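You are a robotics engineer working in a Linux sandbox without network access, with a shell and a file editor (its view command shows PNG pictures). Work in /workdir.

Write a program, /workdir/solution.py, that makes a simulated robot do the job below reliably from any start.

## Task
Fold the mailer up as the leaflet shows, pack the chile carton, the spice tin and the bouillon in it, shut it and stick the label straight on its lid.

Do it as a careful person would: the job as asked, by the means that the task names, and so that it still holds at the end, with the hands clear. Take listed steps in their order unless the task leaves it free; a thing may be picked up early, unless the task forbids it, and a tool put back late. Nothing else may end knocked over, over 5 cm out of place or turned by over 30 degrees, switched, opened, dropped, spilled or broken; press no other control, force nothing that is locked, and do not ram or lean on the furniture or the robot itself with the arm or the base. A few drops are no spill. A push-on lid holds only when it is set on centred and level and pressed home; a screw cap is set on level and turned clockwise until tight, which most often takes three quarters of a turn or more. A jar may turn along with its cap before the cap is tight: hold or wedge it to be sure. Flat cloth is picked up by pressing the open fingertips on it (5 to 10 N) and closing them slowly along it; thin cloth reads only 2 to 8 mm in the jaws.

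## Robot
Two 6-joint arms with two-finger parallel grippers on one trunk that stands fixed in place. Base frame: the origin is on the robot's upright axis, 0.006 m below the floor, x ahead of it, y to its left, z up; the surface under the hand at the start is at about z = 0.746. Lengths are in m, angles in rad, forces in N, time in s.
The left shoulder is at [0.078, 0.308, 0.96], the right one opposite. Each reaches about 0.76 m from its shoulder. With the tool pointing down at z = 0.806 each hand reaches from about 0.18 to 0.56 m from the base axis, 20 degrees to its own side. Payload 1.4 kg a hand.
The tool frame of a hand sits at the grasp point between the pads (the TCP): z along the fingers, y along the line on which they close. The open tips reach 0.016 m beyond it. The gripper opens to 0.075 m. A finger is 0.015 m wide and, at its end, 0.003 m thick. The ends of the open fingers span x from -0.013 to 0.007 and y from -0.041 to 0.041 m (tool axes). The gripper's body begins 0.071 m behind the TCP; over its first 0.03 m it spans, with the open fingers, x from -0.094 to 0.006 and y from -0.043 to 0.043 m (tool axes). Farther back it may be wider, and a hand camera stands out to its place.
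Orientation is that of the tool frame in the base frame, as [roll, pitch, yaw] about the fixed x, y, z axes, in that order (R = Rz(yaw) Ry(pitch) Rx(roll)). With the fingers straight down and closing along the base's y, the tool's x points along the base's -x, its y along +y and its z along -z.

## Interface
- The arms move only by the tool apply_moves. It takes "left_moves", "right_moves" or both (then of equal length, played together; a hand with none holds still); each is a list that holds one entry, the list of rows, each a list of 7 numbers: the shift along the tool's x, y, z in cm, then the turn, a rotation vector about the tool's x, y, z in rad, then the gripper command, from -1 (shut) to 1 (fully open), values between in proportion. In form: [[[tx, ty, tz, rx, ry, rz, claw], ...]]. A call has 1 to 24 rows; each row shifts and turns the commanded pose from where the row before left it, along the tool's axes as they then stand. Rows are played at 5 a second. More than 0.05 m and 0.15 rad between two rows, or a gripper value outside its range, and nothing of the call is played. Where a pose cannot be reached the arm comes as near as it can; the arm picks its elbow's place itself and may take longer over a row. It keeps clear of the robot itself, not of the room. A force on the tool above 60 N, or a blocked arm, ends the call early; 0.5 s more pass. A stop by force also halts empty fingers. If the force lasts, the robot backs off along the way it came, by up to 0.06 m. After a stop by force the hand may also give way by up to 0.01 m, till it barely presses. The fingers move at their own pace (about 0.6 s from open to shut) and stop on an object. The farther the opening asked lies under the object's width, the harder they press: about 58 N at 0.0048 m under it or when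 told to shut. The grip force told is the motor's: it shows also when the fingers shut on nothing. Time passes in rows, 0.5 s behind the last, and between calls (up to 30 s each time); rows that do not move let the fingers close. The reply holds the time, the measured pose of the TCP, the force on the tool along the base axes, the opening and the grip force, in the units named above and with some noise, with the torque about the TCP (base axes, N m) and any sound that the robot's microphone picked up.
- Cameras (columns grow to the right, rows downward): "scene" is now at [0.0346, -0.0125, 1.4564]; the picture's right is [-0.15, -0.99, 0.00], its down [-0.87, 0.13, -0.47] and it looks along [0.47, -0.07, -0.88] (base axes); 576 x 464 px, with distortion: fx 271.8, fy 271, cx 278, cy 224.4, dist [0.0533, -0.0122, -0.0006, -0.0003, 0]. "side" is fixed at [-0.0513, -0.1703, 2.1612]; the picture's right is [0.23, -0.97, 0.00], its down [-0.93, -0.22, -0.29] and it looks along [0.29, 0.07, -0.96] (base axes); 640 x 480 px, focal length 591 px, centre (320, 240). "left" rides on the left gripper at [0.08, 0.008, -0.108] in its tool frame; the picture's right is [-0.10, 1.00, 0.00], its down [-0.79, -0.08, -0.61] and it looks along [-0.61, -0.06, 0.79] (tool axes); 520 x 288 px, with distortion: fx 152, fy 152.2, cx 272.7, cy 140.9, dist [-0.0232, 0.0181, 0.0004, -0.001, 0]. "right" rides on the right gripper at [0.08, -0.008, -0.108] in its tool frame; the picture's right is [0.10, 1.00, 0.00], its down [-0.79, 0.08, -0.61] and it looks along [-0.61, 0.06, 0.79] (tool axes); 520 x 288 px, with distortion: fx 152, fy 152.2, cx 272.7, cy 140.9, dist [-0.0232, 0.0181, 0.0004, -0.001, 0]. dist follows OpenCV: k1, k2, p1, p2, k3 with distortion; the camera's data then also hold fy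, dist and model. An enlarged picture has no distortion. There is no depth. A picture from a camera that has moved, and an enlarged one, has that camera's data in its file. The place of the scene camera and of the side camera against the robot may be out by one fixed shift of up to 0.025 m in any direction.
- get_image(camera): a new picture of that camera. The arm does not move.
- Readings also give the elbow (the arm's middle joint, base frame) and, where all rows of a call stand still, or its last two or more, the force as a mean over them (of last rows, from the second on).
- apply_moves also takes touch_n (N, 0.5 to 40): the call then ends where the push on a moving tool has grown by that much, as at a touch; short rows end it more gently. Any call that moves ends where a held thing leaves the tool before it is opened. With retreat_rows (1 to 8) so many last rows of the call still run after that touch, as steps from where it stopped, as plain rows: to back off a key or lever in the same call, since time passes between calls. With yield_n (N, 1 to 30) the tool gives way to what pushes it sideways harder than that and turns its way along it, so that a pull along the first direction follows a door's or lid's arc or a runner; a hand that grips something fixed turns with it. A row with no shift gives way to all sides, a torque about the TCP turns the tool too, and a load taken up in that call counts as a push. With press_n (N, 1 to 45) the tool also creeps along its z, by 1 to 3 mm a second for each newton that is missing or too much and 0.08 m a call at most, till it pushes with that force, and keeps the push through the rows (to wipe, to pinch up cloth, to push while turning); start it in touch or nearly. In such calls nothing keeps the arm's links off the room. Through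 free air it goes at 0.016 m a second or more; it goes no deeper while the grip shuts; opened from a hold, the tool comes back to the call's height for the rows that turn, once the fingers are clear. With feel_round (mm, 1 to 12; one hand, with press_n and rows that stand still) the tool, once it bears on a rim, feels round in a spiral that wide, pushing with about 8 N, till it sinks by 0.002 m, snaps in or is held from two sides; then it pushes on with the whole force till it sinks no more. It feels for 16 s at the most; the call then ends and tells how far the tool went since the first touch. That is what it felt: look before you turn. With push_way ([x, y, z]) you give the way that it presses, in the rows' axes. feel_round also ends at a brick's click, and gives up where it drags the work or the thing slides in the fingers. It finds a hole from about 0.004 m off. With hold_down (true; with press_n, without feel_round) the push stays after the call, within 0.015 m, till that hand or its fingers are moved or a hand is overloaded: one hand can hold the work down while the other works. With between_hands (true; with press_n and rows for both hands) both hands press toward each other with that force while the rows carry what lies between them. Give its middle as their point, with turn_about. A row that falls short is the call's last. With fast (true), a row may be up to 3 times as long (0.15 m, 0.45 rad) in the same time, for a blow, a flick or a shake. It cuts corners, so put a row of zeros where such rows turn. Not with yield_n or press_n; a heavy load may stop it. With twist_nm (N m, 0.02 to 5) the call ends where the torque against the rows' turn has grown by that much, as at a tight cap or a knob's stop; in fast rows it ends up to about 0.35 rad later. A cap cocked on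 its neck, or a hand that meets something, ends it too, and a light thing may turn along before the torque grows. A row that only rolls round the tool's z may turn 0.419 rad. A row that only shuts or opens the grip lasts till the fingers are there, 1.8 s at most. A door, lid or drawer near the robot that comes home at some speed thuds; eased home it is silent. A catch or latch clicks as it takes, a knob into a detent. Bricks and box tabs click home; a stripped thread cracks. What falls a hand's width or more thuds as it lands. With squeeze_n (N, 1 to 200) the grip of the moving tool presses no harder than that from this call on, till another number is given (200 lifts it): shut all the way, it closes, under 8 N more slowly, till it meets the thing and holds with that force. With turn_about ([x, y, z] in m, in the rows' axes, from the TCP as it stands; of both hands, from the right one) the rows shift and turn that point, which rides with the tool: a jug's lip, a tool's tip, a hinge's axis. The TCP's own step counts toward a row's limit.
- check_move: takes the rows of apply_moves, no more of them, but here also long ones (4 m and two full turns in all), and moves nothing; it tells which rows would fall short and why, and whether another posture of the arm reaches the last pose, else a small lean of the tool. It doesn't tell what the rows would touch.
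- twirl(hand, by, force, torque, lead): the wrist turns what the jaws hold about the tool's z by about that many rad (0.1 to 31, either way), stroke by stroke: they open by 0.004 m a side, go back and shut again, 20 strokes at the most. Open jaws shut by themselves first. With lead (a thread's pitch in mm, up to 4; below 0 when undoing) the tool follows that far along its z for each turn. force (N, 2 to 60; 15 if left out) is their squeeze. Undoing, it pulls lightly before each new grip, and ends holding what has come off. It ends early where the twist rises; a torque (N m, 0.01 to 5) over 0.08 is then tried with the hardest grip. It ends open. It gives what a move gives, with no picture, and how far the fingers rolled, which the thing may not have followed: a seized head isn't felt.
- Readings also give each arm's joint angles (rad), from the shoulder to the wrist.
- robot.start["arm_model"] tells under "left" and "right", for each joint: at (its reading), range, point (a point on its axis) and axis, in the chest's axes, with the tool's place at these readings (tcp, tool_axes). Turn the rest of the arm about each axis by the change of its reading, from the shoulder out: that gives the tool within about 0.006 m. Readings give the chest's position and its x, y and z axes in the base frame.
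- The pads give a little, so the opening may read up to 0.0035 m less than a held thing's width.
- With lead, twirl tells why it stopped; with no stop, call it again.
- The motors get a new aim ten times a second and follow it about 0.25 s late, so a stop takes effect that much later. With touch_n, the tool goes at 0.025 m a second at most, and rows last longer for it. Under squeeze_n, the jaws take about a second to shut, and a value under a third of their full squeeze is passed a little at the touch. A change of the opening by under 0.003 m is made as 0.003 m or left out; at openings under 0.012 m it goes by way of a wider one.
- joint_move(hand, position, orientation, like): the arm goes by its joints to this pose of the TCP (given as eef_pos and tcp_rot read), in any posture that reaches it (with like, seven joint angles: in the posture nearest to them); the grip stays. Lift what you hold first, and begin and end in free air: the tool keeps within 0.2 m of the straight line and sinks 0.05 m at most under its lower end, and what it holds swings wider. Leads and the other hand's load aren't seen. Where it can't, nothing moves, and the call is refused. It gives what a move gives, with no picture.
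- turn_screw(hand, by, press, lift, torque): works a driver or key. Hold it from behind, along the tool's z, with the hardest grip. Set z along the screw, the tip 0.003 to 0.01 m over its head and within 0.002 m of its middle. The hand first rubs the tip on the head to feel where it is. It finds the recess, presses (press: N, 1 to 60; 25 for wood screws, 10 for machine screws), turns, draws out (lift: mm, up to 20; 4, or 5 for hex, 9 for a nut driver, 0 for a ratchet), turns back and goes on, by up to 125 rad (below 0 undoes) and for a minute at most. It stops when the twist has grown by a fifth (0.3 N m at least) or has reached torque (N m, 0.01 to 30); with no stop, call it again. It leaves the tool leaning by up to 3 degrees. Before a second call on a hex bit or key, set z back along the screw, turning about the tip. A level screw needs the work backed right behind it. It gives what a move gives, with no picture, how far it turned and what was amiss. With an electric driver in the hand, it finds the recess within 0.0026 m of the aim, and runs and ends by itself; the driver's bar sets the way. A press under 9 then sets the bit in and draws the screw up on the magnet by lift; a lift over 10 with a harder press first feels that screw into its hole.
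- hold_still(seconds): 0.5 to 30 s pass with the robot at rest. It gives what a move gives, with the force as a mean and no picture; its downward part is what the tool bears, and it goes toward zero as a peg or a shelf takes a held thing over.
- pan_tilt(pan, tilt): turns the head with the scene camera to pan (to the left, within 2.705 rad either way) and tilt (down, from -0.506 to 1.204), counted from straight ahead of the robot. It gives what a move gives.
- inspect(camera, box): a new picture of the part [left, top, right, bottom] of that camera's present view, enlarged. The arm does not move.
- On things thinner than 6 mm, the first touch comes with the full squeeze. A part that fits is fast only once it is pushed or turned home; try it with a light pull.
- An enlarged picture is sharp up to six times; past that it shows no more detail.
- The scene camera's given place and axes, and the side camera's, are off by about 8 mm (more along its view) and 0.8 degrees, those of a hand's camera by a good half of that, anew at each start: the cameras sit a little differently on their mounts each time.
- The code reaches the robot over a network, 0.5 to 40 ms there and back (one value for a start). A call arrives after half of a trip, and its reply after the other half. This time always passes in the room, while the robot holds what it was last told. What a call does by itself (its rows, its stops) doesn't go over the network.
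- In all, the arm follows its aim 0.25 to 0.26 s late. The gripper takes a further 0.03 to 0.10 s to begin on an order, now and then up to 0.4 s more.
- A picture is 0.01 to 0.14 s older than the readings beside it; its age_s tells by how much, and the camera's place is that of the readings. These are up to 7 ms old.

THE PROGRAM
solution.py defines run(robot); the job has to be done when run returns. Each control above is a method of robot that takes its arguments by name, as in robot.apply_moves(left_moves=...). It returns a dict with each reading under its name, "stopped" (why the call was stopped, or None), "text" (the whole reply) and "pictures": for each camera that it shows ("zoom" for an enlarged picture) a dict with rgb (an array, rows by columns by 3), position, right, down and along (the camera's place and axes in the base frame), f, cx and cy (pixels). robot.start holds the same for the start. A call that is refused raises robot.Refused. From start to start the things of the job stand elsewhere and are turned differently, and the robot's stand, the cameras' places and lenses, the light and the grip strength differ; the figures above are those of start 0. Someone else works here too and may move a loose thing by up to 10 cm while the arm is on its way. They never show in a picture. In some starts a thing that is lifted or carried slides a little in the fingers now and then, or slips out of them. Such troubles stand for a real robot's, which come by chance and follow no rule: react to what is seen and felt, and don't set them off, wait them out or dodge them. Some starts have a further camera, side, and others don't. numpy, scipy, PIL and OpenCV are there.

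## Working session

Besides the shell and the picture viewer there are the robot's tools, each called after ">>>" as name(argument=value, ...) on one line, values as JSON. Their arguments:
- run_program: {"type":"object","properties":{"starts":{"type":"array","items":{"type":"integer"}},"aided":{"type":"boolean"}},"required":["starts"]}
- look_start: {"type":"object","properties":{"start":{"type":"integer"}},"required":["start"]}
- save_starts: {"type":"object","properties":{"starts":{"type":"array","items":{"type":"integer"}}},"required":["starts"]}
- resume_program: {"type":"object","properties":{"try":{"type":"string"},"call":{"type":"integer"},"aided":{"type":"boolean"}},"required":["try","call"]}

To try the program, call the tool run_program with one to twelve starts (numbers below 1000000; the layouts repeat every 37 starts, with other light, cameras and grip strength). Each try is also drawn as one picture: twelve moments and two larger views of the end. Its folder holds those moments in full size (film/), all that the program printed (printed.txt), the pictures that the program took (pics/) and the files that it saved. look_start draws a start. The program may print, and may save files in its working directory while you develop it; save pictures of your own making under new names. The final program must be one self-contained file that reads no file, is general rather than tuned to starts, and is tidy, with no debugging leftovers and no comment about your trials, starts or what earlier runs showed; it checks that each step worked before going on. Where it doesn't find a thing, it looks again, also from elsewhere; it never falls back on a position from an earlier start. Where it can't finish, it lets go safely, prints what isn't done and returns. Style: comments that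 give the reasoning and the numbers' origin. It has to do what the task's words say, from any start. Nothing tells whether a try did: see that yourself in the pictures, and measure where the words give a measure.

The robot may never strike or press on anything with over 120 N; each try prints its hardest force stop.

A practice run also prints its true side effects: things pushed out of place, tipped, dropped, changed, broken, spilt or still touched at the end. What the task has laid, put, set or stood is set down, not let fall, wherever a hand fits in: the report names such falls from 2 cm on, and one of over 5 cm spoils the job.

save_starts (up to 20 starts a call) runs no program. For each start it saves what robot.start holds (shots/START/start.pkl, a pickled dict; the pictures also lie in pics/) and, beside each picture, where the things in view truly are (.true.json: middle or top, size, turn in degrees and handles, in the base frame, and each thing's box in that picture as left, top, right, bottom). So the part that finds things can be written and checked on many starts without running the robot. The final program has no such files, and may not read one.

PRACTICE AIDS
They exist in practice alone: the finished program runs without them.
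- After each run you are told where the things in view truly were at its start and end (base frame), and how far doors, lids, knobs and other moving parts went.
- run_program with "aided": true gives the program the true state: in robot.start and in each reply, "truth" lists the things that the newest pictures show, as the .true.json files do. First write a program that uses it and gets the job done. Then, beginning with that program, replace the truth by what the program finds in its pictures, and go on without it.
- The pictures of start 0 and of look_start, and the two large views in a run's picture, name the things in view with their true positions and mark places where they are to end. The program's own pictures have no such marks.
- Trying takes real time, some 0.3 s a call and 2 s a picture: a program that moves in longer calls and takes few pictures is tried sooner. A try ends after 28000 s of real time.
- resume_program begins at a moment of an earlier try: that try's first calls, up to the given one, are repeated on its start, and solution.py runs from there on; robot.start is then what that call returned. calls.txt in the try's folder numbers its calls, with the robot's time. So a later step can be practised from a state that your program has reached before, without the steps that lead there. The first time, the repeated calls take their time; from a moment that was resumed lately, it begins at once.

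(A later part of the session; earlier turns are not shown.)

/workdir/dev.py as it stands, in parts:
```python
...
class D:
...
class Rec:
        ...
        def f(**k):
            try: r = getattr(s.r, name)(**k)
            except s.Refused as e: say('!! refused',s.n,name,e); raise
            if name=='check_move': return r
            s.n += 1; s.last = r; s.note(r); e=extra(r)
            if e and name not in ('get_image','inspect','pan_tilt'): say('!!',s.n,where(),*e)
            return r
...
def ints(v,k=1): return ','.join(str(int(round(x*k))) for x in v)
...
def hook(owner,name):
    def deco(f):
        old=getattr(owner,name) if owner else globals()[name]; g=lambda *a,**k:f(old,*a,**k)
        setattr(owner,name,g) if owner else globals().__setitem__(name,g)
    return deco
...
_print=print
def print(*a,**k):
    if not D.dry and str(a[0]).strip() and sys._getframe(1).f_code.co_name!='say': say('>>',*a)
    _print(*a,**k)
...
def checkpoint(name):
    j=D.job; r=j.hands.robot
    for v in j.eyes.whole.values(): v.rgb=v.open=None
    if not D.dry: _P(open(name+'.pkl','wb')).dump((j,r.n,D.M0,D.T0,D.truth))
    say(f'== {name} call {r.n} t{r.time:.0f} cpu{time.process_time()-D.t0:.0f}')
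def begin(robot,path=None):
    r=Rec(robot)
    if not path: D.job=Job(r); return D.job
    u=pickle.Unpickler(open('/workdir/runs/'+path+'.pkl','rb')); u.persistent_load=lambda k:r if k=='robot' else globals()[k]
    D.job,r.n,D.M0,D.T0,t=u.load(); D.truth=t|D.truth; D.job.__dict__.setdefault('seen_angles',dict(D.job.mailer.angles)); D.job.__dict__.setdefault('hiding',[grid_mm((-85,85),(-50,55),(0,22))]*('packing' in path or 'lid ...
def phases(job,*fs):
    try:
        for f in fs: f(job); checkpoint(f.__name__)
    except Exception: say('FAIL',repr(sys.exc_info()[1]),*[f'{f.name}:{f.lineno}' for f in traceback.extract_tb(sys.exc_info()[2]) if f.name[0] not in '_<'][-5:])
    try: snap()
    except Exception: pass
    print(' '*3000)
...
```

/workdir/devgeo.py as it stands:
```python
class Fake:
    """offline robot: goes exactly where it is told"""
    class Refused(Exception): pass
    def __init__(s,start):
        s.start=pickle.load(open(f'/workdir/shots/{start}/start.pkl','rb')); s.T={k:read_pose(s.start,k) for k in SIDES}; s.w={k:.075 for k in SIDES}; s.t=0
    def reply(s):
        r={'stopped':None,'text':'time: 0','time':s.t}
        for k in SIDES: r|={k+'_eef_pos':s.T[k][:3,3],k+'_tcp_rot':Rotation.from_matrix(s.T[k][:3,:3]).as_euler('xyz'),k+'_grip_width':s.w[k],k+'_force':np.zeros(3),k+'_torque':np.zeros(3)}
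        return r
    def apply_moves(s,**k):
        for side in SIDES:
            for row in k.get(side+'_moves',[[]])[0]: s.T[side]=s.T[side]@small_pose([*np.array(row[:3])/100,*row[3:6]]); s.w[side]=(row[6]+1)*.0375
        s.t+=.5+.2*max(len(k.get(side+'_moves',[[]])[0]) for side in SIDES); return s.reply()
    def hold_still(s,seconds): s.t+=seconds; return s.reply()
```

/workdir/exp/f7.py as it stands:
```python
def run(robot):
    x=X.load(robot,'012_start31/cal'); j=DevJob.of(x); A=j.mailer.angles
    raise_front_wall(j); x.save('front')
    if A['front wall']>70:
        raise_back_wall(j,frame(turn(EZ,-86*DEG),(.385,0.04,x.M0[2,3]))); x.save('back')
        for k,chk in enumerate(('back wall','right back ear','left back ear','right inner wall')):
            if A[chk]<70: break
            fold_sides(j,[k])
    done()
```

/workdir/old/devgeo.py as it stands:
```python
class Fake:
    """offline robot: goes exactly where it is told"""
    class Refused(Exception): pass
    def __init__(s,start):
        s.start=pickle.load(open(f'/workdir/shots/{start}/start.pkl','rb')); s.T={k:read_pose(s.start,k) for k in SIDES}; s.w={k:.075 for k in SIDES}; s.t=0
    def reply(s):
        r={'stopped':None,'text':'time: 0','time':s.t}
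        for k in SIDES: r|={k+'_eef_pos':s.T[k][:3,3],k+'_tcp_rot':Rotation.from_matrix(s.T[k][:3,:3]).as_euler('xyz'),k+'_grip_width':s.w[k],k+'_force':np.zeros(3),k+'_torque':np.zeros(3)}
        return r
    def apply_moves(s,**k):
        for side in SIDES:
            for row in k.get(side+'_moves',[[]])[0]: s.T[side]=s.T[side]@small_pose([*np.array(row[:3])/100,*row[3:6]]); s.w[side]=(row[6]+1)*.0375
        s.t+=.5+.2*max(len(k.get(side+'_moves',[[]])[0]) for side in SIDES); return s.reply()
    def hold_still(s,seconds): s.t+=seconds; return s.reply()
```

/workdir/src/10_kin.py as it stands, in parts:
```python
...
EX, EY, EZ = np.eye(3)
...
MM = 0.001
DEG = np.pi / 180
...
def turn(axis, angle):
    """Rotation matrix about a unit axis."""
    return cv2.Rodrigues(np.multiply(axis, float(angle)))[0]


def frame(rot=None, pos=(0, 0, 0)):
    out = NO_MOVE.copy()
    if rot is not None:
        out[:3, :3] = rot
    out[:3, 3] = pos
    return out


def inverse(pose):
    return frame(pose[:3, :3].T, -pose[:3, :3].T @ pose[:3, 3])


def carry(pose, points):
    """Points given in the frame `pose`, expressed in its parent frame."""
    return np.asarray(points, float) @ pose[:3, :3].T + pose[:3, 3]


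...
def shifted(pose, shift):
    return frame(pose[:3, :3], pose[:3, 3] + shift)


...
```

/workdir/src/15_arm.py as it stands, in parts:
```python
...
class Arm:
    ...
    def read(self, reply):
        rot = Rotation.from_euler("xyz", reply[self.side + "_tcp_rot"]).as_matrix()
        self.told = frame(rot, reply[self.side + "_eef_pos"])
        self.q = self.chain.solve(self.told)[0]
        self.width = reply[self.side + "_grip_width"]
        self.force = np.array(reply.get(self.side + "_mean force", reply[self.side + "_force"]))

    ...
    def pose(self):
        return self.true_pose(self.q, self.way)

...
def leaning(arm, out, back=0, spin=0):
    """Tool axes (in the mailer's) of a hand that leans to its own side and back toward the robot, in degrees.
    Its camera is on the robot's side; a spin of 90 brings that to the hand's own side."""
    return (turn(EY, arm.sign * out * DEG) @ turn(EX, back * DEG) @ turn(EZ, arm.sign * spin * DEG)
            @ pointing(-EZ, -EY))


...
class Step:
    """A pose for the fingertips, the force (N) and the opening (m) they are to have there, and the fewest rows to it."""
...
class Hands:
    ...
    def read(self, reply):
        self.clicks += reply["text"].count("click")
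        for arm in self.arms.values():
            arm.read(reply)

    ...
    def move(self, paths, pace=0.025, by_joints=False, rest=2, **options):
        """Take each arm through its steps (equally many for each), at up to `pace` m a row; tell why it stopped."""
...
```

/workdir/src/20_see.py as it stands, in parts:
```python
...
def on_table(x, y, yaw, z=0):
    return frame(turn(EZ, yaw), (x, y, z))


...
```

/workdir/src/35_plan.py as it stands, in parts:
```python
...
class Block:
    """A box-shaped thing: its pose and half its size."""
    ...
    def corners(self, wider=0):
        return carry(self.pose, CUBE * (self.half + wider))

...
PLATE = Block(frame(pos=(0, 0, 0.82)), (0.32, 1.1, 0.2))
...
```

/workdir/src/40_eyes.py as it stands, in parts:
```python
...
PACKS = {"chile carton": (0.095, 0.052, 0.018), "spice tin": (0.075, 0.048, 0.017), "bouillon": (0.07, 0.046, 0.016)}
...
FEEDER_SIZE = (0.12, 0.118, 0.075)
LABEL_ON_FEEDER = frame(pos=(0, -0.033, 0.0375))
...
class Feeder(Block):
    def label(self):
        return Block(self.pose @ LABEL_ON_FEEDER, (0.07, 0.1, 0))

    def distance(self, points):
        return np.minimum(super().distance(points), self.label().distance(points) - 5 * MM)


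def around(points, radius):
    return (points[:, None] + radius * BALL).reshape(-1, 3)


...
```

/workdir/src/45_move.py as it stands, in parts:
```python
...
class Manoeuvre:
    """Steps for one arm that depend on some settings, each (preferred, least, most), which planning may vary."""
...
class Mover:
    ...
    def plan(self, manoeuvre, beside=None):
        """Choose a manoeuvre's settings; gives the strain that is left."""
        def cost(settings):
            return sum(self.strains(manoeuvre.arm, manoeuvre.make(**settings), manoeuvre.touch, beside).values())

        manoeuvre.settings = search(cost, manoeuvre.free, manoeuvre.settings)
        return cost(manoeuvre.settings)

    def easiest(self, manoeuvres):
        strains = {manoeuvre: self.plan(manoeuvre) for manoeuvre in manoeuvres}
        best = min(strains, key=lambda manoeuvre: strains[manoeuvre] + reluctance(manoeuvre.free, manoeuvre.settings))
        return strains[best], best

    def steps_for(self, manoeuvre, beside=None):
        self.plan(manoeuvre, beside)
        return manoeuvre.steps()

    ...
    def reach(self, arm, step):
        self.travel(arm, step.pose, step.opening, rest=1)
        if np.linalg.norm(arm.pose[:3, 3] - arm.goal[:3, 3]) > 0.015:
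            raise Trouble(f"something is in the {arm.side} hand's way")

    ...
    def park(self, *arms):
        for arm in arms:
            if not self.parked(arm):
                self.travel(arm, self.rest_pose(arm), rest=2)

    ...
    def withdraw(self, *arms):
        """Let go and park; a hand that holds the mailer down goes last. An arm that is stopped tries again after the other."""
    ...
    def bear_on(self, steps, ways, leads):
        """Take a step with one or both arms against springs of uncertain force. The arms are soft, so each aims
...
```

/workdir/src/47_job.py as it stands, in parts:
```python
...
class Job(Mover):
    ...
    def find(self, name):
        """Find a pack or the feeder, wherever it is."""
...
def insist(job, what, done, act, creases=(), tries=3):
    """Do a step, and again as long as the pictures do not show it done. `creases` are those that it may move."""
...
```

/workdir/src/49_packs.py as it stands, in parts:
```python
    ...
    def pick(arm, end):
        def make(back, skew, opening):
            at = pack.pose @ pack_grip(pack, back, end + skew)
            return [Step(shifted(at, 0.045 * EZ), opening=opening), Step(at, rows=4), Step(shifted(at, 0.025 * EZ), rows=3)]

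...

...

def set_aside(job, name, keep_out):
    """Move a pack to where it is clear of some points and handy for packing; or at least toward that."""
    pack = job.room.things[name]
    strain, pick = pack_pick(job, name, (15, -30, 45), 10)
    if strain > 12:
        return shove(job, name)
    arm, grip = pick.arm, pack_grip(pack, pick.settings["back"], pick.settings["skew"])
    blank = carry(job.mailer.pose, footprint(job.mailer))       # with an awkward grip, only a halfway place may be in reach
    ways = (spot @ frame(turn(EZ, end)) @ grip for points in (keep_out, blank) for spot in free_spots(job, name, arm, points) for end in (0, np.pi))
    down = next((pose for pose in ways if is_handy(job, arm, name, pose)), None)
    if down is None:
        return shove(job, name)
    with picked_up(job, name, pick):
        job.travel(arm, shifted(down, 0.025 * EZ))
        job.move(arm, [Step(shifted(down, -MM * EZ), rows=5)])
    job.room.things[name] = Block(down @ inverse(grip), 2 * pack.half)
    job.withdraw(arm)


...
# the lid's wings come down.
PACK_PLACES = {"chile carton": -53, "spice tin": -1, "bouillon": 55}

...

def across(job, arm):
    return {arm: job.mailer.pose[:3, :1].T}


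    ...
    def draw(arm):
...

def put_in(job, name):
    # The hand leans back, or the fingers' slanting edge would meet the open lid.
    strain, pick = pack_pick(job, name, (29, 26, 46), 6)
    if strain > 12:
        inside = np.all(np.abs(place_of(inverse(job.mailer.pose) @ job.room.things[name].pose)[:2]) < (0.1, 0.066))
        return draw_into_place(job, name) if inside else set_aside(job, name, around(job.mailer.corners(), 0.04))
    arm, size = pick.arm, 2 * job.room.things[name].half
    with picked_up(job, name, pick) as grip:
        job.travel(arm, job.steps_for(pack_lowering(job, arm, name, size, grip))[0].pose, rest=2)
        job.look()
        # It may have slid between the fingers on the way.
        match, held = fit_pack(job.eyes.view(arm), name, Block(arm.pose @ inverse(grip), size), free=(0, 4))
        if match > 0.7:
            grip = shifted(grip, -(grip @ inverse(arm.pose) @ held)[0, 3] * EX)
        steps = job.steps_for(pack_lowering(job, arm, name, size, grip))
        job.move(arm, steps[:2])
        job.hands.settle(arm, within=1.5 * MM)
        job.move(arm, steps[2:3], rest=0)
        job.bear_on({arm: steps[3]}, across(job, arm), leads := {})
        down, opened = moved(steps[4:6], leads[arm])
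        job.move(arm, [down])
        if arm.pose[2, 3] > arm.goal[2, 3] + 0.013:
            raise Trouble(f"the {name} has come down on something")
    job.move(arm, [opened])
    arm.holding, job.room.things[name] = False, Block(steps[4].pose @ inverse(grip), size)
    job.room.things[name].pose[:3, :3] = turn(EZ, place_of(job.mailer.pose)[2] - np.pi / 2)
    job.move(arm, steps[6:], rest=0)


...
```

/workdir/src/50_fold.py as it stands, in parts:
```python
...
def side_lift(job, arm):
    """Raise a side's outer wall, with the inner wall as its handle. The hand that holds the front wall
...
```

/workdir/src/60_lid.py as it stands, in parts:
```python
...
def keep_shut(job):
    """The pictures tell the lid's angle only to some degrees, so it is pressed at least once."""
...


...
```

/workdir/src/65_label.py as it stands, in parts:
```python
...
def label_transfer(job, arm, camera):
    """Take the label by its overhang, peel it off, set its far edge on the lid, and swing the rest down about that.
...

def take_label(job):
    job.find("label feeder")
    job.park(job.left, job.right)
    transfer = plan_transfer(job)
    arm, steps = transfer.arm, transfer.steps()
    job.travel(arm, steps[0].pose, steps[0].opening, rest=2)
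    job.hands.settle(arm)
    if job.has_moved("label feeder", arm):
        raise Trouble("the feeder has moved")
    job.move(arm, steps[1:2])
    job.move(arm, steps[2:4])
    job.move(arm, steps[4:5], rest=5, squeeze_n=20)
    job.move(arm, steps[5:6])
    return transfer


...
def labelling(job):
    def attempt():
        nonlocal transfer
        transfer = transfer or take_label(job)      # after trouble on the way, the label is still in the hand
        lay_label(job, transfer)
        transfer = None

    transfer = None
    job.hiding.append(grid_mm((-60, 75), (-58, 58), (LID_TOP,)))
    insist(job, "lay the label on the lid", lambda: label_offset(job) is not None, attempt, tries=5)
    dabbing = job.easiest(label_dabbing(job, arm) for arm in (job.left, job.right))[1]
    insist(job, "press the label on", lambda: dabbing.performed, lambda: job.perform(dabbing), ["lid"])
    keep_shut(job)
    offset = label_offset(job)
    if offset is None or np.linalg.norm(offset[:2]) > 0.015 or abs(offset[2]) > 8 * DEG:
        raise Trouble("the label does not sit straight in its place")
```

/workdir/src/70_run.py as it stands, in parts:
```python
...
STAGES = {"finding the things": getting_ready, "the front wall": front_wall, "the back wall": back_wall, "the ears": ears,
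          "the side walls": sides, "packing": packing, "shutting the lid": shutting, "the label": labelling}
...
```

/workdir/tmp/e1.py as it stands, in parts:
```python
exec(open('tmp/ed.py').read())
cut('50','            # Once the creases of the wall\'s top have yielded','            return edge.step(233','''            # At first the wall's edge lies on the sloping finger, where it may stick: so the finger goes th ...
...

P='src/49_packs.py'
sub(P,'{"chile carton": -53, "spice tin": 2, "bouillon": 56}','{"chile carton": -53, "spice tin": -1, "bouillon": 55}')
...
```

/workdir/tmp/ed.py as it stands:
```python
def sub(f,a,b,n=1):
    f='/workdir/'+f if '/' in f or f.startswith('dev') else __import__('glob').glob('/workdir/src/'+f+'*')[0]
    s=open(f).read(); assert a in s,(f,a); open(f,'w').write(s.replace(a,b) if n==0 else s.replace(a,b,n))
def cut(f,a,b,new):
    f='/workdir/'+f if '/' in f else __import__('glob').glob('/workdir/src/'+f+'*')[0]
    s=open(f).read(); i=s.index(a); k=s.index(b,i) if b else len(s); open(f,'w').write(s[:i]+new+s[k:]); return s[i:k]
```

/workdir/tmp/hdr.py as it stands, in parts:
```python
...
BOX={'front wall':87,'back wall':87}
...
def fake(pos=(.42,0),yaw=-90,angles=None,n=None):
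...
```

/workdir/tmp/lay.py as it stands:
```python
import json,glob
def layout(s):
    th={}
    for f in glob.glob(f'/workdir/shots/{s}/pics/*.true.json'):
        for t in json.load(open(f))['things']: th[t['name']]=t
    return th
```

```bash
cd /workdir && time S=5 ./dry "[26,33,14,32,25,2,17,35]" "[shut,labelling]"; sed -n '/^def stop_finger/,/^def /p' src/60_lid.py; cat src/49_place.py | sed -n 1,131p
```

```text
2 place 41,7,-88; at 41,7,-88; L r 0,57,39 10s
14 place 41,0,-88; at 41,0,-88; label_transfer r reach:13; L r 20,66,37; L r 5,75,32; TURN -70 21s
17 place 41,0,-88; at 41,0,-88; L r 0,46,39 8s
25 place 40,6,-88; at 40,6,-88; L r 0,17,40 8s
26 place 41,0,-88; at 41,0,-88; label_transfer r plate:45; L r -18,75,33; label_transfer r plate:40; L r -25,75,45; label_transfer r plate:50; L r -10,75,33; TURN -70; T take_label r 0,40,40 plate:40 46s
32 place 41,0,-88; at 41,0,-88; L r -5,52,36 11s
33 place 41,13,-88; at 41,13,-88; L l 21,20,32 12s
35 place 41,0,-88; at 41,0,-88; label_transfer r reach:10; L r 25,50,41; L r 0,52,35; TURN -70 20s
def stop_finger(job, arm, end, x):
    """Set the shut fingers against the front wall (`end` is -1) or the back wall (1), in line with a push that would slide the box."""
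    def make(x, out, back, spin):
        return [Step(job.mailer.hand((x, end * y, z), leaning(arm, out, back, spin)), opening=0, rows=3) for y, z in ((90, 75), (90, 44), (71, 44))]

    return Manoeuvre(arm, make, dict.fromkeys(("lid", "back wall", "front wall"), 25),
                     x=(x, x - 25, x + 25), out=(40, 0, 75), back=(10 - 10 * end, -20, 45), spin=(70, -90, 130))


def lid_press(job, arm):
# ----------------------------------------------------- making room for the work

PANEL_MARKS = {name: np.vstack([PANEL_DOTS[name][::2], *(np.linspace(a, b, int(np.linalg.norm(b - a) / 0.02) + 1, endpoint=False)
                                                         for a, b in zip(panel[3], np.roll(panel[3], 1, axis=0)))])
               for name, panel in PANELS.items()}
# Where fingers come down beside the blank to raise a wall.
LANDINGS = {"front wall": grid_mm((20, 50, 80), (-150,)), "back wall": grid_mm((-180, -215, -250), (175, 205, 235)),
            "left outer wall": grid_mm((-265,), (-20, 10, 40)), "right outer wall": grid_mm((265,), (-20, 10, 40))}


def footprint(mailer):
    return np.vstack([carry(mailer.folded()[name], marks) for name, marks in PANEL_MARKS.items()]) * (1, 1, 0)


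def work_area(mailer):
    """The table that has to be bare, in the mailer's frame."""
    return np.vstack([footprint(mailer), *(spots for name, spots in LANDINGS.items() if mailer.angles[name] < 70)])


def gap_to(thing, points):
    """From a thing to the nearest of some points on the table."""
    return min(thing.distance(points + up * EZ).min() for up in (5 * MM, 0.07))


def awkwardness(job, pose, area):
    """Both arms can do all their folds with the lid pointing away from the robot and the floor about 0.41 m ahead.
    The feeder and the leaflet must stay where they are; a pack in the way only costs time."""
    x, y, yaw = place_of(pose)
    total = ((x - 0.412) / 0.022) ** 2 + (min(x - 0.375, 0) / 0.008) ** 2 + (y / 0.075) ** 2 + (wrap(yaw / DEG + 88, 360) / 6) ** 2
    for name, thing in job.room.things.items():
        gap = gap_to(thing, carry(pose, area))
        total += 0.8 * (gap < 0.025) if name in PACKS else np.interp(gap, (-0.05, 0.012, 0.03, 0.09), (500, 10, 2, 0))
    return total


def choose_work_place(job, area):
    return min((on_table(x, y, yaw * DEG, job.mailer.pose[2, 3]) for x in np.arange(0.38, 0.435, 0.01)
                for y in np.arange(-0.15, 0.25, 0.015) for yaw in (-94, -88, -82, -76)), key=lambda pose: awkwardness(job, pose, area))


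def clear_paths(job):
    """Ways to the work place, the clearest first."""
    def cost(path):
        points = np.vstack([carry(pose, marks) for pose in path[1:]])
        # The table ends about 0.15 m from the robot's axis, and card that hangs far over catches on its edge.
        return (len(path) + 2 * shortfall(points[:, 0], 110)
                + sum(shortfall(thing.distance(points), 20) * (0.05 if name in PACKS else 3) for name, thing in job.room.things.items()))

    marks = footprint(job.mailer) + 5 * MM * EZ
    return sorted((slide_path(job.mailer.pose, job.work_place, bulge) for bulge in grid_mm(*[(-100, -50, 0, 50, 100)] * 2)[:, :2]), key=cost)


def grips_along(job, path):
    """The grips, one after the other, that would bring the blank to the end of a path if no pack were in the way; or none."""
    grips = []
    while len(path) > 1 and (grip := slide_grip(job, path, ignored=PACKS)):
        grips, path = grips + [grip], path[len(grip[job.left]) - 1:]
    return grips * (len(path) == 1)


def finger_marks(grips):
    """Where the fingers are lower than a pack in some grips of the blank."""
    steps, low = [edge.step(-6, 0) for grip in grips for edges in grip.values() for edge in edges], HAND_POINTS[:, 2] > -0.03
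    return [carry(step.pose, (HAND_POINTS + step.opening * HAND_SPREAD)[low]) for step in steps]


def on_front_wall(mailer, arm, x, lean, radius=40, angle=None):
    """The pose of a hand that has the front wall between its fingers."""
    wall = mailer.pose @ mailer.folded(angle and {"front wall": angle})["front wall"]
    rot = turn(EZ, arm.sign * lean * DEG) @ pointing(EY, arm.sign * EX)
    return wall @ frame(rot, np.array([arm.sign * x, -66.5 - radius, 0]) * MM)


def drag(job, path):
    """Once the front wall is up, it is the mailer's handle."""
    def dragging(arm):
        def make(x, lean):
            def at(pose, radius=38):
                return on_front_wall(Mailer(pose, job.mailer.angles), arm, x, lean, radius)

            return [Step(at(path[0], 85), opening=0.03), Step(at(path[0])), *(Step(at(pose), opening=0) for pose in path[::-2][::-1]),
                    Step(at(path[-1]), opening=0.03, rows=5), Step(at(path[-1], 85))]

        return Manoeuvre(arm, make, {"front wall": 50}, x=(15, 0, 60), lean=(15, 0, 38))

    manoeuvre = job.easiest(dragging(arm) for arm in (job.left, job.right))[1]
    arm, (above, on, *steps) = manoeuvre.arm, manoeuvre.steps()
    job.reach(arm, above)
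    job.look_if_still()
    job.move(arm, [on], rest=0)
    job.grip(arm, 35)
    lag = (arm.pose - arm.goal)[:3, 3] * (1, 1, 0)
    *steps, last, opened, off = moved(steps, lag)
    job.move(arm, [*steps, last], pace=0.012)
    job.bear_on({arm: last}, {arm: np.eye(3)[:2]}, {})
    job.move(arm, [Step(arm.goal, opening=opened.opening, rows=5), off])
    arm.holding, job.mailer.pose = False, path[-1]


def making_room(job):
    """See where the things are now, bring the mailer to a good place, and move the packs out of the way."""
    def bring():
        flat, paths = job.mailer.angles["front wall"] < 60, clear_paths(job)
        path, grips = next(((path, grips) for path in paths[:15] if flat and (grips := grips_along(job, path))), (paths[0], []))
        clear(np.vstack([*(carry(pose, footprint(job.mailer)) for pose in path[1:]), carry(job.work_place, area), *finger_marks(grips[:1])]))
        if flat:
            slide_blank(job, slide_grip(job, path))
        else:
            drag(job, path)

    def is_placed():
        return (np.linalg.norm(place_of(inverse(job.work_place) @ job.mailer.pose) * (1, 1, 0.2)) < 0.016     # as near as the hands can bring it
                or awkwardness(job, job.mailer.pose, area) < awkwardness(job, job.work_place, area) + 1.7)

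    def clear(points):
        def is_clear(name):
            job.update(name)
            return gap_to(job.room.things[name], points) > 0.008

        for name in PACKS:
            if name in job.room.things and gap_to(job.room.things[name], points) < 0.008:
                insist(job, f"move the {name} out of the way", lambda: is_clear(name), lambda: set_aside(job, name, points), tries=5)

    for name in sorted(job.room.things.keys() - {"leaflet"}):
        job.update(name)
    area = work_area(job.mailer)
    job.work_place = choose_work_place(job, area)
    insist(job, "bring the mailer within reach", is_placed, bring, tries=8)
    clear(carry(job.mailer.pose, area))


real	1m23.486s
user	2m17.135s
sys	0m0.095s
```

```bash
cd /workdir && cat > tmp/f2.py <<'EOF'
exec(open('tmp/hdr.py').read())
def say(*a,**k): pass
j=fake((.41,0),-88,BOX|{'lid':91,'tuck flap':90,'left lid wing':90,'right lid wing':90},n=26); [j.room.things.pop(k) for k in PACKS]
z=j.room.things['label feeder'].pose[2,3]+.0375
for y in eval(sys.argv[1]):
  for yaw in (-120,-98,-70):
    out=[]
    for x in (.275,.295,.315,.335):
        F=Feeder(on_table(x,y,yaw*DEG,z)@inverse(LABEL_ON_FEEDER),FEEDER_SIZE); j.room.things['label feeder']=Block(F.pose,FEEDER_SIZE)
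        s,t=j.easiest(label_transfer(j,j.right,c) for c in (1,-1)); out.append(f"{F.label().corners()[:,0].min()*1000:.0f}:{s:.0f}/b{t.settings['bend']:.0f}")
    print(y,yaw,*out)
EOF
python3 tmp/f2.py "[-.25,-.36]" > tmp/a.txt & python3 tmp/f2.py "[-.44]"; wait; cat tmp/a.txt
```

```text
-0.44 -120 214:0/b69 234:0/b64 254:0/b57 274:0/b49
-0.44 -98 221:8/b75 241:0/b75 261:0/b59 281:0/b52
-0.44 -70 216:10/b63 236:9/b57 256:9/b53 276:9/b48
-0.25 -120 214:0/b69 234:0/b64 254:0/b57 274:0/b56
-0.25 -98 221:8/b75 241:0/b75 261:0/b62 281:0/b51
-0.25 -70 216:9/b64 236:9/b57 256:2/b75 276:0/b70
-0.36 -120 214:0/b69 234:0/b64 254:0/b57 274:0/b49
-0.36 -98 221:8/b75 241:0/b75 261:0/b62 281:0/b57
-0.36 -70 216:9/b64 236:9/b57 256:9/b53 276:0/b72
```

```bash
cd /workdir && cat > tmp/e2.py <<'EOF'
exec(open('tmp/ed.py').read())
P='src/49_packs.py'
cut(P,'def across(job, arm):','def put_in(job, name):','')
sub(P,'''def set_aside(''','''def draw(job, name, shift, force, opening):
    """Draw a thing along with both fingertips pressed on its top."""
    def drawing(arm):
        def make(out, back, spin):
            def at(share, up, force=0):
                rot = turn(EZ, -np.pi / 2) @ leaning(arm, out, back, spin)
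                return Step(frame(rot, thing.pose[:3, 3] + share * shift + (thing.half[2] + up) * EZ), -force * EZ, opening, 4)

            return [at(0.5, 0.075), at(0, 0.01), at(0, 0, force), at(0.5, 0, force), at(1, 0, force), at(1, 0.01), at(1, 0.075)]

        return Manoeuvre(arm, make, dict.fromkeys([name, *PACKS], 30), out=(0, -20, 20), back=(10, -25, 46), spin=(0, -40, 100))

    thing, manoeuvre = job.room.things[name], None
    manoeuvre = job.easiest(drawing(arm) for arm in (job.left, job.right))[1]
    arm, steps = manoeuvre.arm, manoeuvre.steps()
    job.reach(arm, steps[0])
    job.move(arm, steps[1:4])
    job.bear_on({arm: steps[4]}, {arm: np.eye(3)[:2]}, {})
    thing.pose = shifted(thing.pose, shift)
    job.move(arm, steps[5:], rest=0)


def set_aside(''')
sub(P,'''    thing, manoeuvre = job.room.things[name], None
''','''    thing = job.room.things[name]
''')
cut(P,'        inside = np.all(','    arm, size = pick.arm','''        middle = job.room.things[name].pose[:3, 3]
        if np.all(np.abs(carry(inverse(job.mailer.pose), middle)[:2]) < (0.1, 0.066)):      # it is in, but too near a wall
            return draw(job, name, (carry(job.mailer.pose, PACK_PLACES[name] * MM * EX) - middle) * (1, 1, 0), 3, 0)
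        return set_aside(job, name, around(job.mailer.corners(), 0.04))
''')
sub('65','''def take_label(job):
    job.find("label feeder")
    job.park(job.left, job.right)
''','''def draw_feeder(job, by):
    """Draw the feeder so far away from the robot, or toward it."""
    def rest():
        job.find("label feeder")
        return aim - job.room.things["label feeder"].pose[0, 3]

    aim = job.room.things["label feeder"].pose[0, 3] + by
    insist(job, "shift the feeder", lambda: abs(rest()) < 0.015, lambda: draw(job, "label feeder", rest() * EX, 14, 0.075), tries=4)


def take_label(job):
    job.park(job.left, job.right)
''')
sub('65','''        nonlocal transfer
        transfer = transfer or take_label(job)      # after trouble on the way, the label is still in the hand
''','''        nonlocal transfer, drawn
        if not transfer:        # after trouble on the way, the label is still in the hand
            job.find("label feeder")
            gap = PLATE.distance(job.room.things["label feeder"].label().corners()).min()
            if gap < 0.053:     # too little for the hand
                drawn += 0.095 - gap
                draw_feeder(job, 0.095 - gap)
            transfer = take_label(job)
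''')
sub('65','''    transfer = None
    job.hiding''','''    transfer, drawn = None, 0
    job.hiding''')
sub('65','''    keep_shut(job)
    offset''','''    keep_shut(job)
    if drawn:
        draw_feeder(job, -drawn)
    offset''')
EOF
python3 tmp/e2.py; sed -n '/^def fit_shape/,/^def seek_mailer/p' src/40_eyes.py
```

```text
def fit_shape(view, target, pose, corners, free=(0, 1, 5)):
    """Fit a convex shape's pose to a picture of it; `free` tells which of small_pose's numbers may change.
    Gives the likeness and the pose."""
    def posed(changes):
        return pose @ small_pose(np.eye(6)[:, free] @ changes)

    def draw(view, changes, level):
        return view.paint([(carry(posed(changes), corners), 1)], level)

    pixel = view.pixel_size(pose)
    steps, spreads = np.repeat([[pixel, pixel / np.abs(corners).max()], [0.02, 0.3]], 3, axis=1)[:, free]
    levels = np.clip(np.array([6, 6, 3, 1.5, 0.7]) * MM / pixel, 1, 24).astype(int)
    changes = fit_pictures({view: target}, draw, steps, spreads, levels)
    return likeness(view, target, draw(view, changes, 2), 2), posed(changes)


def share_shown(view, thing):
    return view.sample(view.project(carry(thing.pose, np.vstack([CUBE, BALL]) * thing.half))[None], view.open).mean()


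def fit_pack(view, name, pack, free=(0, 1, 5)):
    near = view.paint([(pack.corners(0.025), 1)])
    return fit_shape(view, near * filled(view.coloured(name), int(0.012 / view.pixel_size(pack.pose)) | 1), pack.pose, CUBE * pack.half, free)


def fit_feeder(view, feeder, new):
    """Only the label's part that lies on the feeder's dark top is used."""
    top = carry(feeder.pose @ LABEL_ON_FEEDER, grid_mm((-50, 50), (-12, 72)))
    view.open = view.open * view.paint([(top, 1)])
    light = soft(view.rgb.min(-1))
    dark, pale = np.percentile(light[view.open > 0.5], (20, 80)) if view.open.max() > 0.5 else (0, 1)
    target = filled(np.clip(3 * (light - dark) / (pale - dark + 1e-3) - 1, 0, 1), int(0.008 / view.pixel_size(feeder.pose)) | 1)
    match, label = fit_shape(view, target, feeder.pose @ LABEL_ON_FEEDER, LABEL_CORNERS)
    rims = np.array([grid_mm((-43,), (0, 20, 40)), grid_mm((43,), (0, 20, 40)), grid_mm((-20, 0, 20), (60,))])
    framed = not new or view.sample(view.project(carry(label, rims)), target).mean(1).max() < 0.4      # unlike a corner of the table
    return match * (framed and pale > 1.6 * dark), label @ inverse(LABEL_ON_FEEDER)


def fit_mailer(views, mailer, creases, unsure):
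    """Fit the mailer's place and some creases to pictures. `unsure` creases are first tried over their whole range.
    Gives the likeness in the first picture, and a new Mailer."""
    def changed(changes):
        angles = dict(mailer.angles)
        for name, change in zip(creases, changes[3:]):
            # The two creases of a wall's top are only 7 mm apart, and share one angle.
            for part in {name, name.replace("inner wall", "wall top")}:
                angles[part] += change
        return Mailer(mailer.pose @ on_table(*changes[:3]), angles)

    def draw(view, changes, level):
        return view.paint(changed(changes).looks(view.pose[:3, 3]), level)

    first, targets = views[0], {view: view.coloured("mailer") for view in views}
    steps = first.pixel_size(mailer.pose) / np.array([1, 1, 0.2] + [DEG * LEVERS.get(name, 0.07) for name in creases])
    spreads = np.array([0.005, 0.005, 0.03] + [2] * len(creases))
    changes, miss = fit_pictures(targets, draw, steps, spreads, (12, 6)), comparing(targets, draw, 3)
    for name in unsure:
        index = 3 + creases.index(name)
        tried = np.tile(changes, (55, 1))
        tried[:-1, index] = np.linspace(-40 if "ear" in name else -5, 115, 54) - mailer.angles[name]
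        # Teal against teal shows little: then the expected angle wins.
        changes = min(tried, key=lambda changes: np.sum(miss(changes) ** 2) * (1 + min(abs(changes[index]), 30) / 1500))
    changes = fit_pictures(targets, draw, steps, spreads, (6, 3, 2)[not unsure:], changes)
    return likeness(first, targets[first], draw(first, changes, 3), 3), changed(changes)


class Eyes:
    """Takes pictures, with the cameras' errors taken out and with what is in the way marked."""

    def __init__(self, hands, room):
        self.hands, self.room = hands, room
        self.fix = NO_MOVE      # takes the scene camera's told pose to its true one
        self.whole = {}         # each camera's first whole picture

    def camera_pose(self, arm):
        return arm.pose @ arm.mount @ small_pose(arm.errors[MOUNT_ERROR]) if arm else self.fix @ self.whole["scene"].told

    def view(self, arm=None, points=None, wanted=()):
        """A picture from a hand or else the head; with points, an enlarged one of the part that holds them."""
        camera = arm.side if arm else "scene"
        whole = self.whole.get(camera)
        if points is None:
            picture = self.hands.robot.get_image(camera=camera)["pictures"][camera]
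        else:
            pixels = whole.project(points, self.camera_pose(arm))
            box = np.clip([pixels.min(0), pixels.max(0)], [(0, 0), (20, 20)], [whole.size - 20, whole.size])
            picture = self.hands.robot.inspect(camera=camera, box=box.astype(int).ravel().tolist())["pictures"]["zoom"]
        view = View(picture, whole and whole.white)
        self.whole.setdefault(camera, view)
        if arm and not whole:
            arm.mount = inverse(arm.told @ TIP) @ view.told
        view.pose = self.camera_pose(arm)
        return self.hide(view, wanted, arm)

    def hide(self, view, wanted, own=None):
        """Mark what the robot covers, and all things but the wanted ones."""
        shapes = [thing.corners(5 * MM + self.room.slack / 3) for name, thing in self.room.things.items() if name not in wanted]
        if own is None:
            shapes += [grid_mm((0, 168), (y, y + 150), (920,)) for y in range(-450, 450, 150)]
            shapes += [carry(inverse(flap.back), PANELS[flap.name][3]) for flap in raised_flaps(self.room.mailer) if wanted]
        for arm in self.hands.arms.values():
            points = carry(arm.pose, HAND_POINTS + arm.width * HAND_SPREAD)
            parts = [(points[finger], 2 * MM if arm is own else 5 * MM) for finger in FINGERS]
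            if arm is not own:
                balls, (_, joints, axes) = arm_balls(arm, arm.q + arm.offsets), arm.chain.links(arm.q + arm.offsets)
                crook = joints[2] + 0.07 * unit(np.cross(joints[3] - joints[2], axes[2]))       # the forearm is L-shaped
                parts += [(points[FINGERS[1][-1] + 1:], 8 * MM), (balls[9:14], BALL_RADII[9:14, None, None] + 0.012),
                          (np.array([crook, joints[3]]), 0.04), (np.array([crook, *joints[1:3]]), 0.045)]
            shapes += [around(middles, size + (arm is not own) * self.room.slack / 3) for middles, size in parts]
        view.open = 1 - view.paint([(shape, 1) for shape in shapes])
        return view
```

```bash
cd /workdir && python3 - <<'EOF'
exec(open('tmp/ed.py').read())
sub('65','''        draw_feeder(job, -drawn)
''','''        draw(job, "label feeder", -drawn * EX, 14, 0.075)
        job.withdraw(job.left, job.right)
''')
sub('65','"""Draw the feeder so far away from the robot, or toward it."""','"""Draw the feeder so far away from the robot."""')
EOF
cat > exp/full.py <<'EOF'
@hook(None,'label_offset')
def _(old,j):
    r=old(j); say('label offset',None if r is None else ints(r*(1000,1000,1/DEG))); return r
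def run(robot):
    phases(begin(robot), *STAGES.values())
@hook(None,'lid_flaps')
def _(old,j): old(j); checkpoint('lid_flaps')
EOF
S=5 ./dry "[26,0]" "[shut,labelling]"; S=8 ./dry "[0,3,9,33]" "[boxed,packing]"; cat > tmp/f3.py <<'EOF'
exec(open('tmp/hdr.py').read())
A={k:v for k,v in BOX.items() if 'ear' in k or k in('front wall','back wall')}
for y in (-.05,0.05,.15):
  for bent in (0,22):
    j=fake((.41,y),-88,A|{'right wall top':bent,'right inner wall':bent})
    for arm in (j.right,j.left): f=side_lift(j,arm); print(y,bent,arm.side,round(j.plan(f)),ints(f.settings.values()),end=' | ')
    print(*[ints(carry(inverse(j.mailer.pose),s.pose[:3,3])[::2],1000) for s in j.steps_for(side_lift(j,j.right))][:6])
for name,x in (('bouillon',68),('chile carton',-66)):
    j=fake((.41,.05),-88,BOX); j.room.things={name:Block(j.mailer.pose@on_table(x*MM,0,np.pi/2,.0095),PACKS[name])}; j.room.things['spice tin']=Block(j.mailer.pose@on_table(0,0,np.pi/2,.01),PACKS['spice tin'])
    D.dry=False; say=lambda *a,**k:_print(*a); put_in(j,name); D.dry=True
EOF
python3 tmp/f3.py
```

```text
Traceback (most recent call last):
  File "/workdir/tmp/dry.py", line 52, in <module>
    for f in eval(sys.argv[2]): f(j)
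                                ~^^^
  File "/workdir/tmp/dry.py", line 35, in _
    act(); j.withdraw(j.left,j.right)
    ~~~^^
  File "/workdir/tmp/dry.py", line 35, in _
    act(); j.withdraw(j.left,j.right)
    ~~~^^
TypeError: draw() takes from 1 to 4 positional arguments but 5 were given
0 place 41,0,-88; at 41,0,-88; L r 0,26,39 9s
Traceback (most recent call last):
  File "/workdir/tmp/dry.py", line 52, in <module>
    for f in eval(sys.argv[2]): f(j)
                                ~^^^
  File "/workdir/tmp/dry.py", line 35, in _
    act(); j.withdraw(j.left,j.right)
    ~~~^^
NameError: name 'across' is not defined
Traceback (most recent call last):
  File "/workdir/tmp/dry.py", line 52, in <module>
    for f in eval(sys.argv[2]): f(j)
                                ~^^^
  File "/workdir/tmp/dry.py", line 35, in _
    act(); j.withdraw(j.left,j.right)
    ~~~^^
NameError: name 'across' is not defined
3 place 41,0,-88; at 41,0,-88; shove l B:4 lid:9; SHOVE; aside s 48,7; shove r lid:39 Lw:46 B:16 Lbe:4 Lo:9 Lt:9 Li:7 F:5; T shove r 0,62,62 lid:15 Lw:46; T shove r 72,72,0; aside s 46,1; shove l B:3 lid:7; shove l lid:33 B:31 Lbe:5 Li:9 Lw:8; T shov
-0.05 0 right 0 -6,45,25 | -0.05 0 left 0 -6,45,25 | 251,45 249,18 213,18 196,41 171,73 145,90
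-0.05 22 right 0 -13,45,32 | -0.05 22 left 0 -6,45,25 | 251,45 249,18 197,64 173,59 146,77 120,87
0.05 0 right 0 -6,45,25 | 0.05 0 left 0 -6,45,25 | 251,45 249,18 213,18 196,41 171,73 145,90
0.05 22 right 0 -13,45,32 | 0.05 22 left 0 -6,45,25 | 251,45 249,18 197,64 173,59 146,77 120,87
0.15 0 right 0 -6,45,25 | 0.15 0 left 0 -6,45,25 | 251,45 249,18 213,18 196,41 171,73 145,90
0.15 22 right 0 -13,45,32 | 0.15 22 left 0 -6,45,25 | 251,45 249,18 197,64 173,59 146,77 120,87
easiest l pack_pick 37,2,0 Rfe:5 Ro:14 Rt:8 Ri:1 spice tin:8 Rbe:5
3 draw l62,0,17 e0,0,0 f0,0,0 | 
4 draw l55,0,17 e0,0,0 f0,0,0 | 
5 draw l55,0,92 e0,0,0 f0,0,0 | 
easiest l pack_pick 33,0,0 Lfe:9 Lbe:8 Lo:19 Lt:10 Li:4 spice tin:11
3 draw l-60,0,18 e0,0,0 f0,0,0 | 
4 draw l-53,0,18 e0,0,0 f0,0,0 | 
5 draw l-53,0,93 e0,0,0 f0,0,0 | 
```

```bash
cd /workdir && python3 - <<'EOF'
exec(open('tmp/ed.py').read())
P='src/49_packs.py'
sub(P,'def draw(job','def draw_along(job'); sub(P,'return draw(job','return draw_along(job'); sub('65',' draw(job',' draw_along(job',0)
sub(P,'across(job, arm)','{arm: job.mailer.pose[:3, :1].T}')
EOF
S=5 W=400 ./dry "[26]" "[shut,labelling]" 2>&1 | tail -3; S=8 ./dry "[0,9]" "[boxed,packing]" 2>&1 | tail -3; ./mk exp/full.py
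```

```text
26 place 41,0,-88; at 41,0,-88; L r -10,61,38 14s
0 place 41,0,-88; at 41,0,-88; aside b 26,-47 17s
9 place 41,0,-88; at 41,0,-88; pack_lowering l lid:7 12s
```

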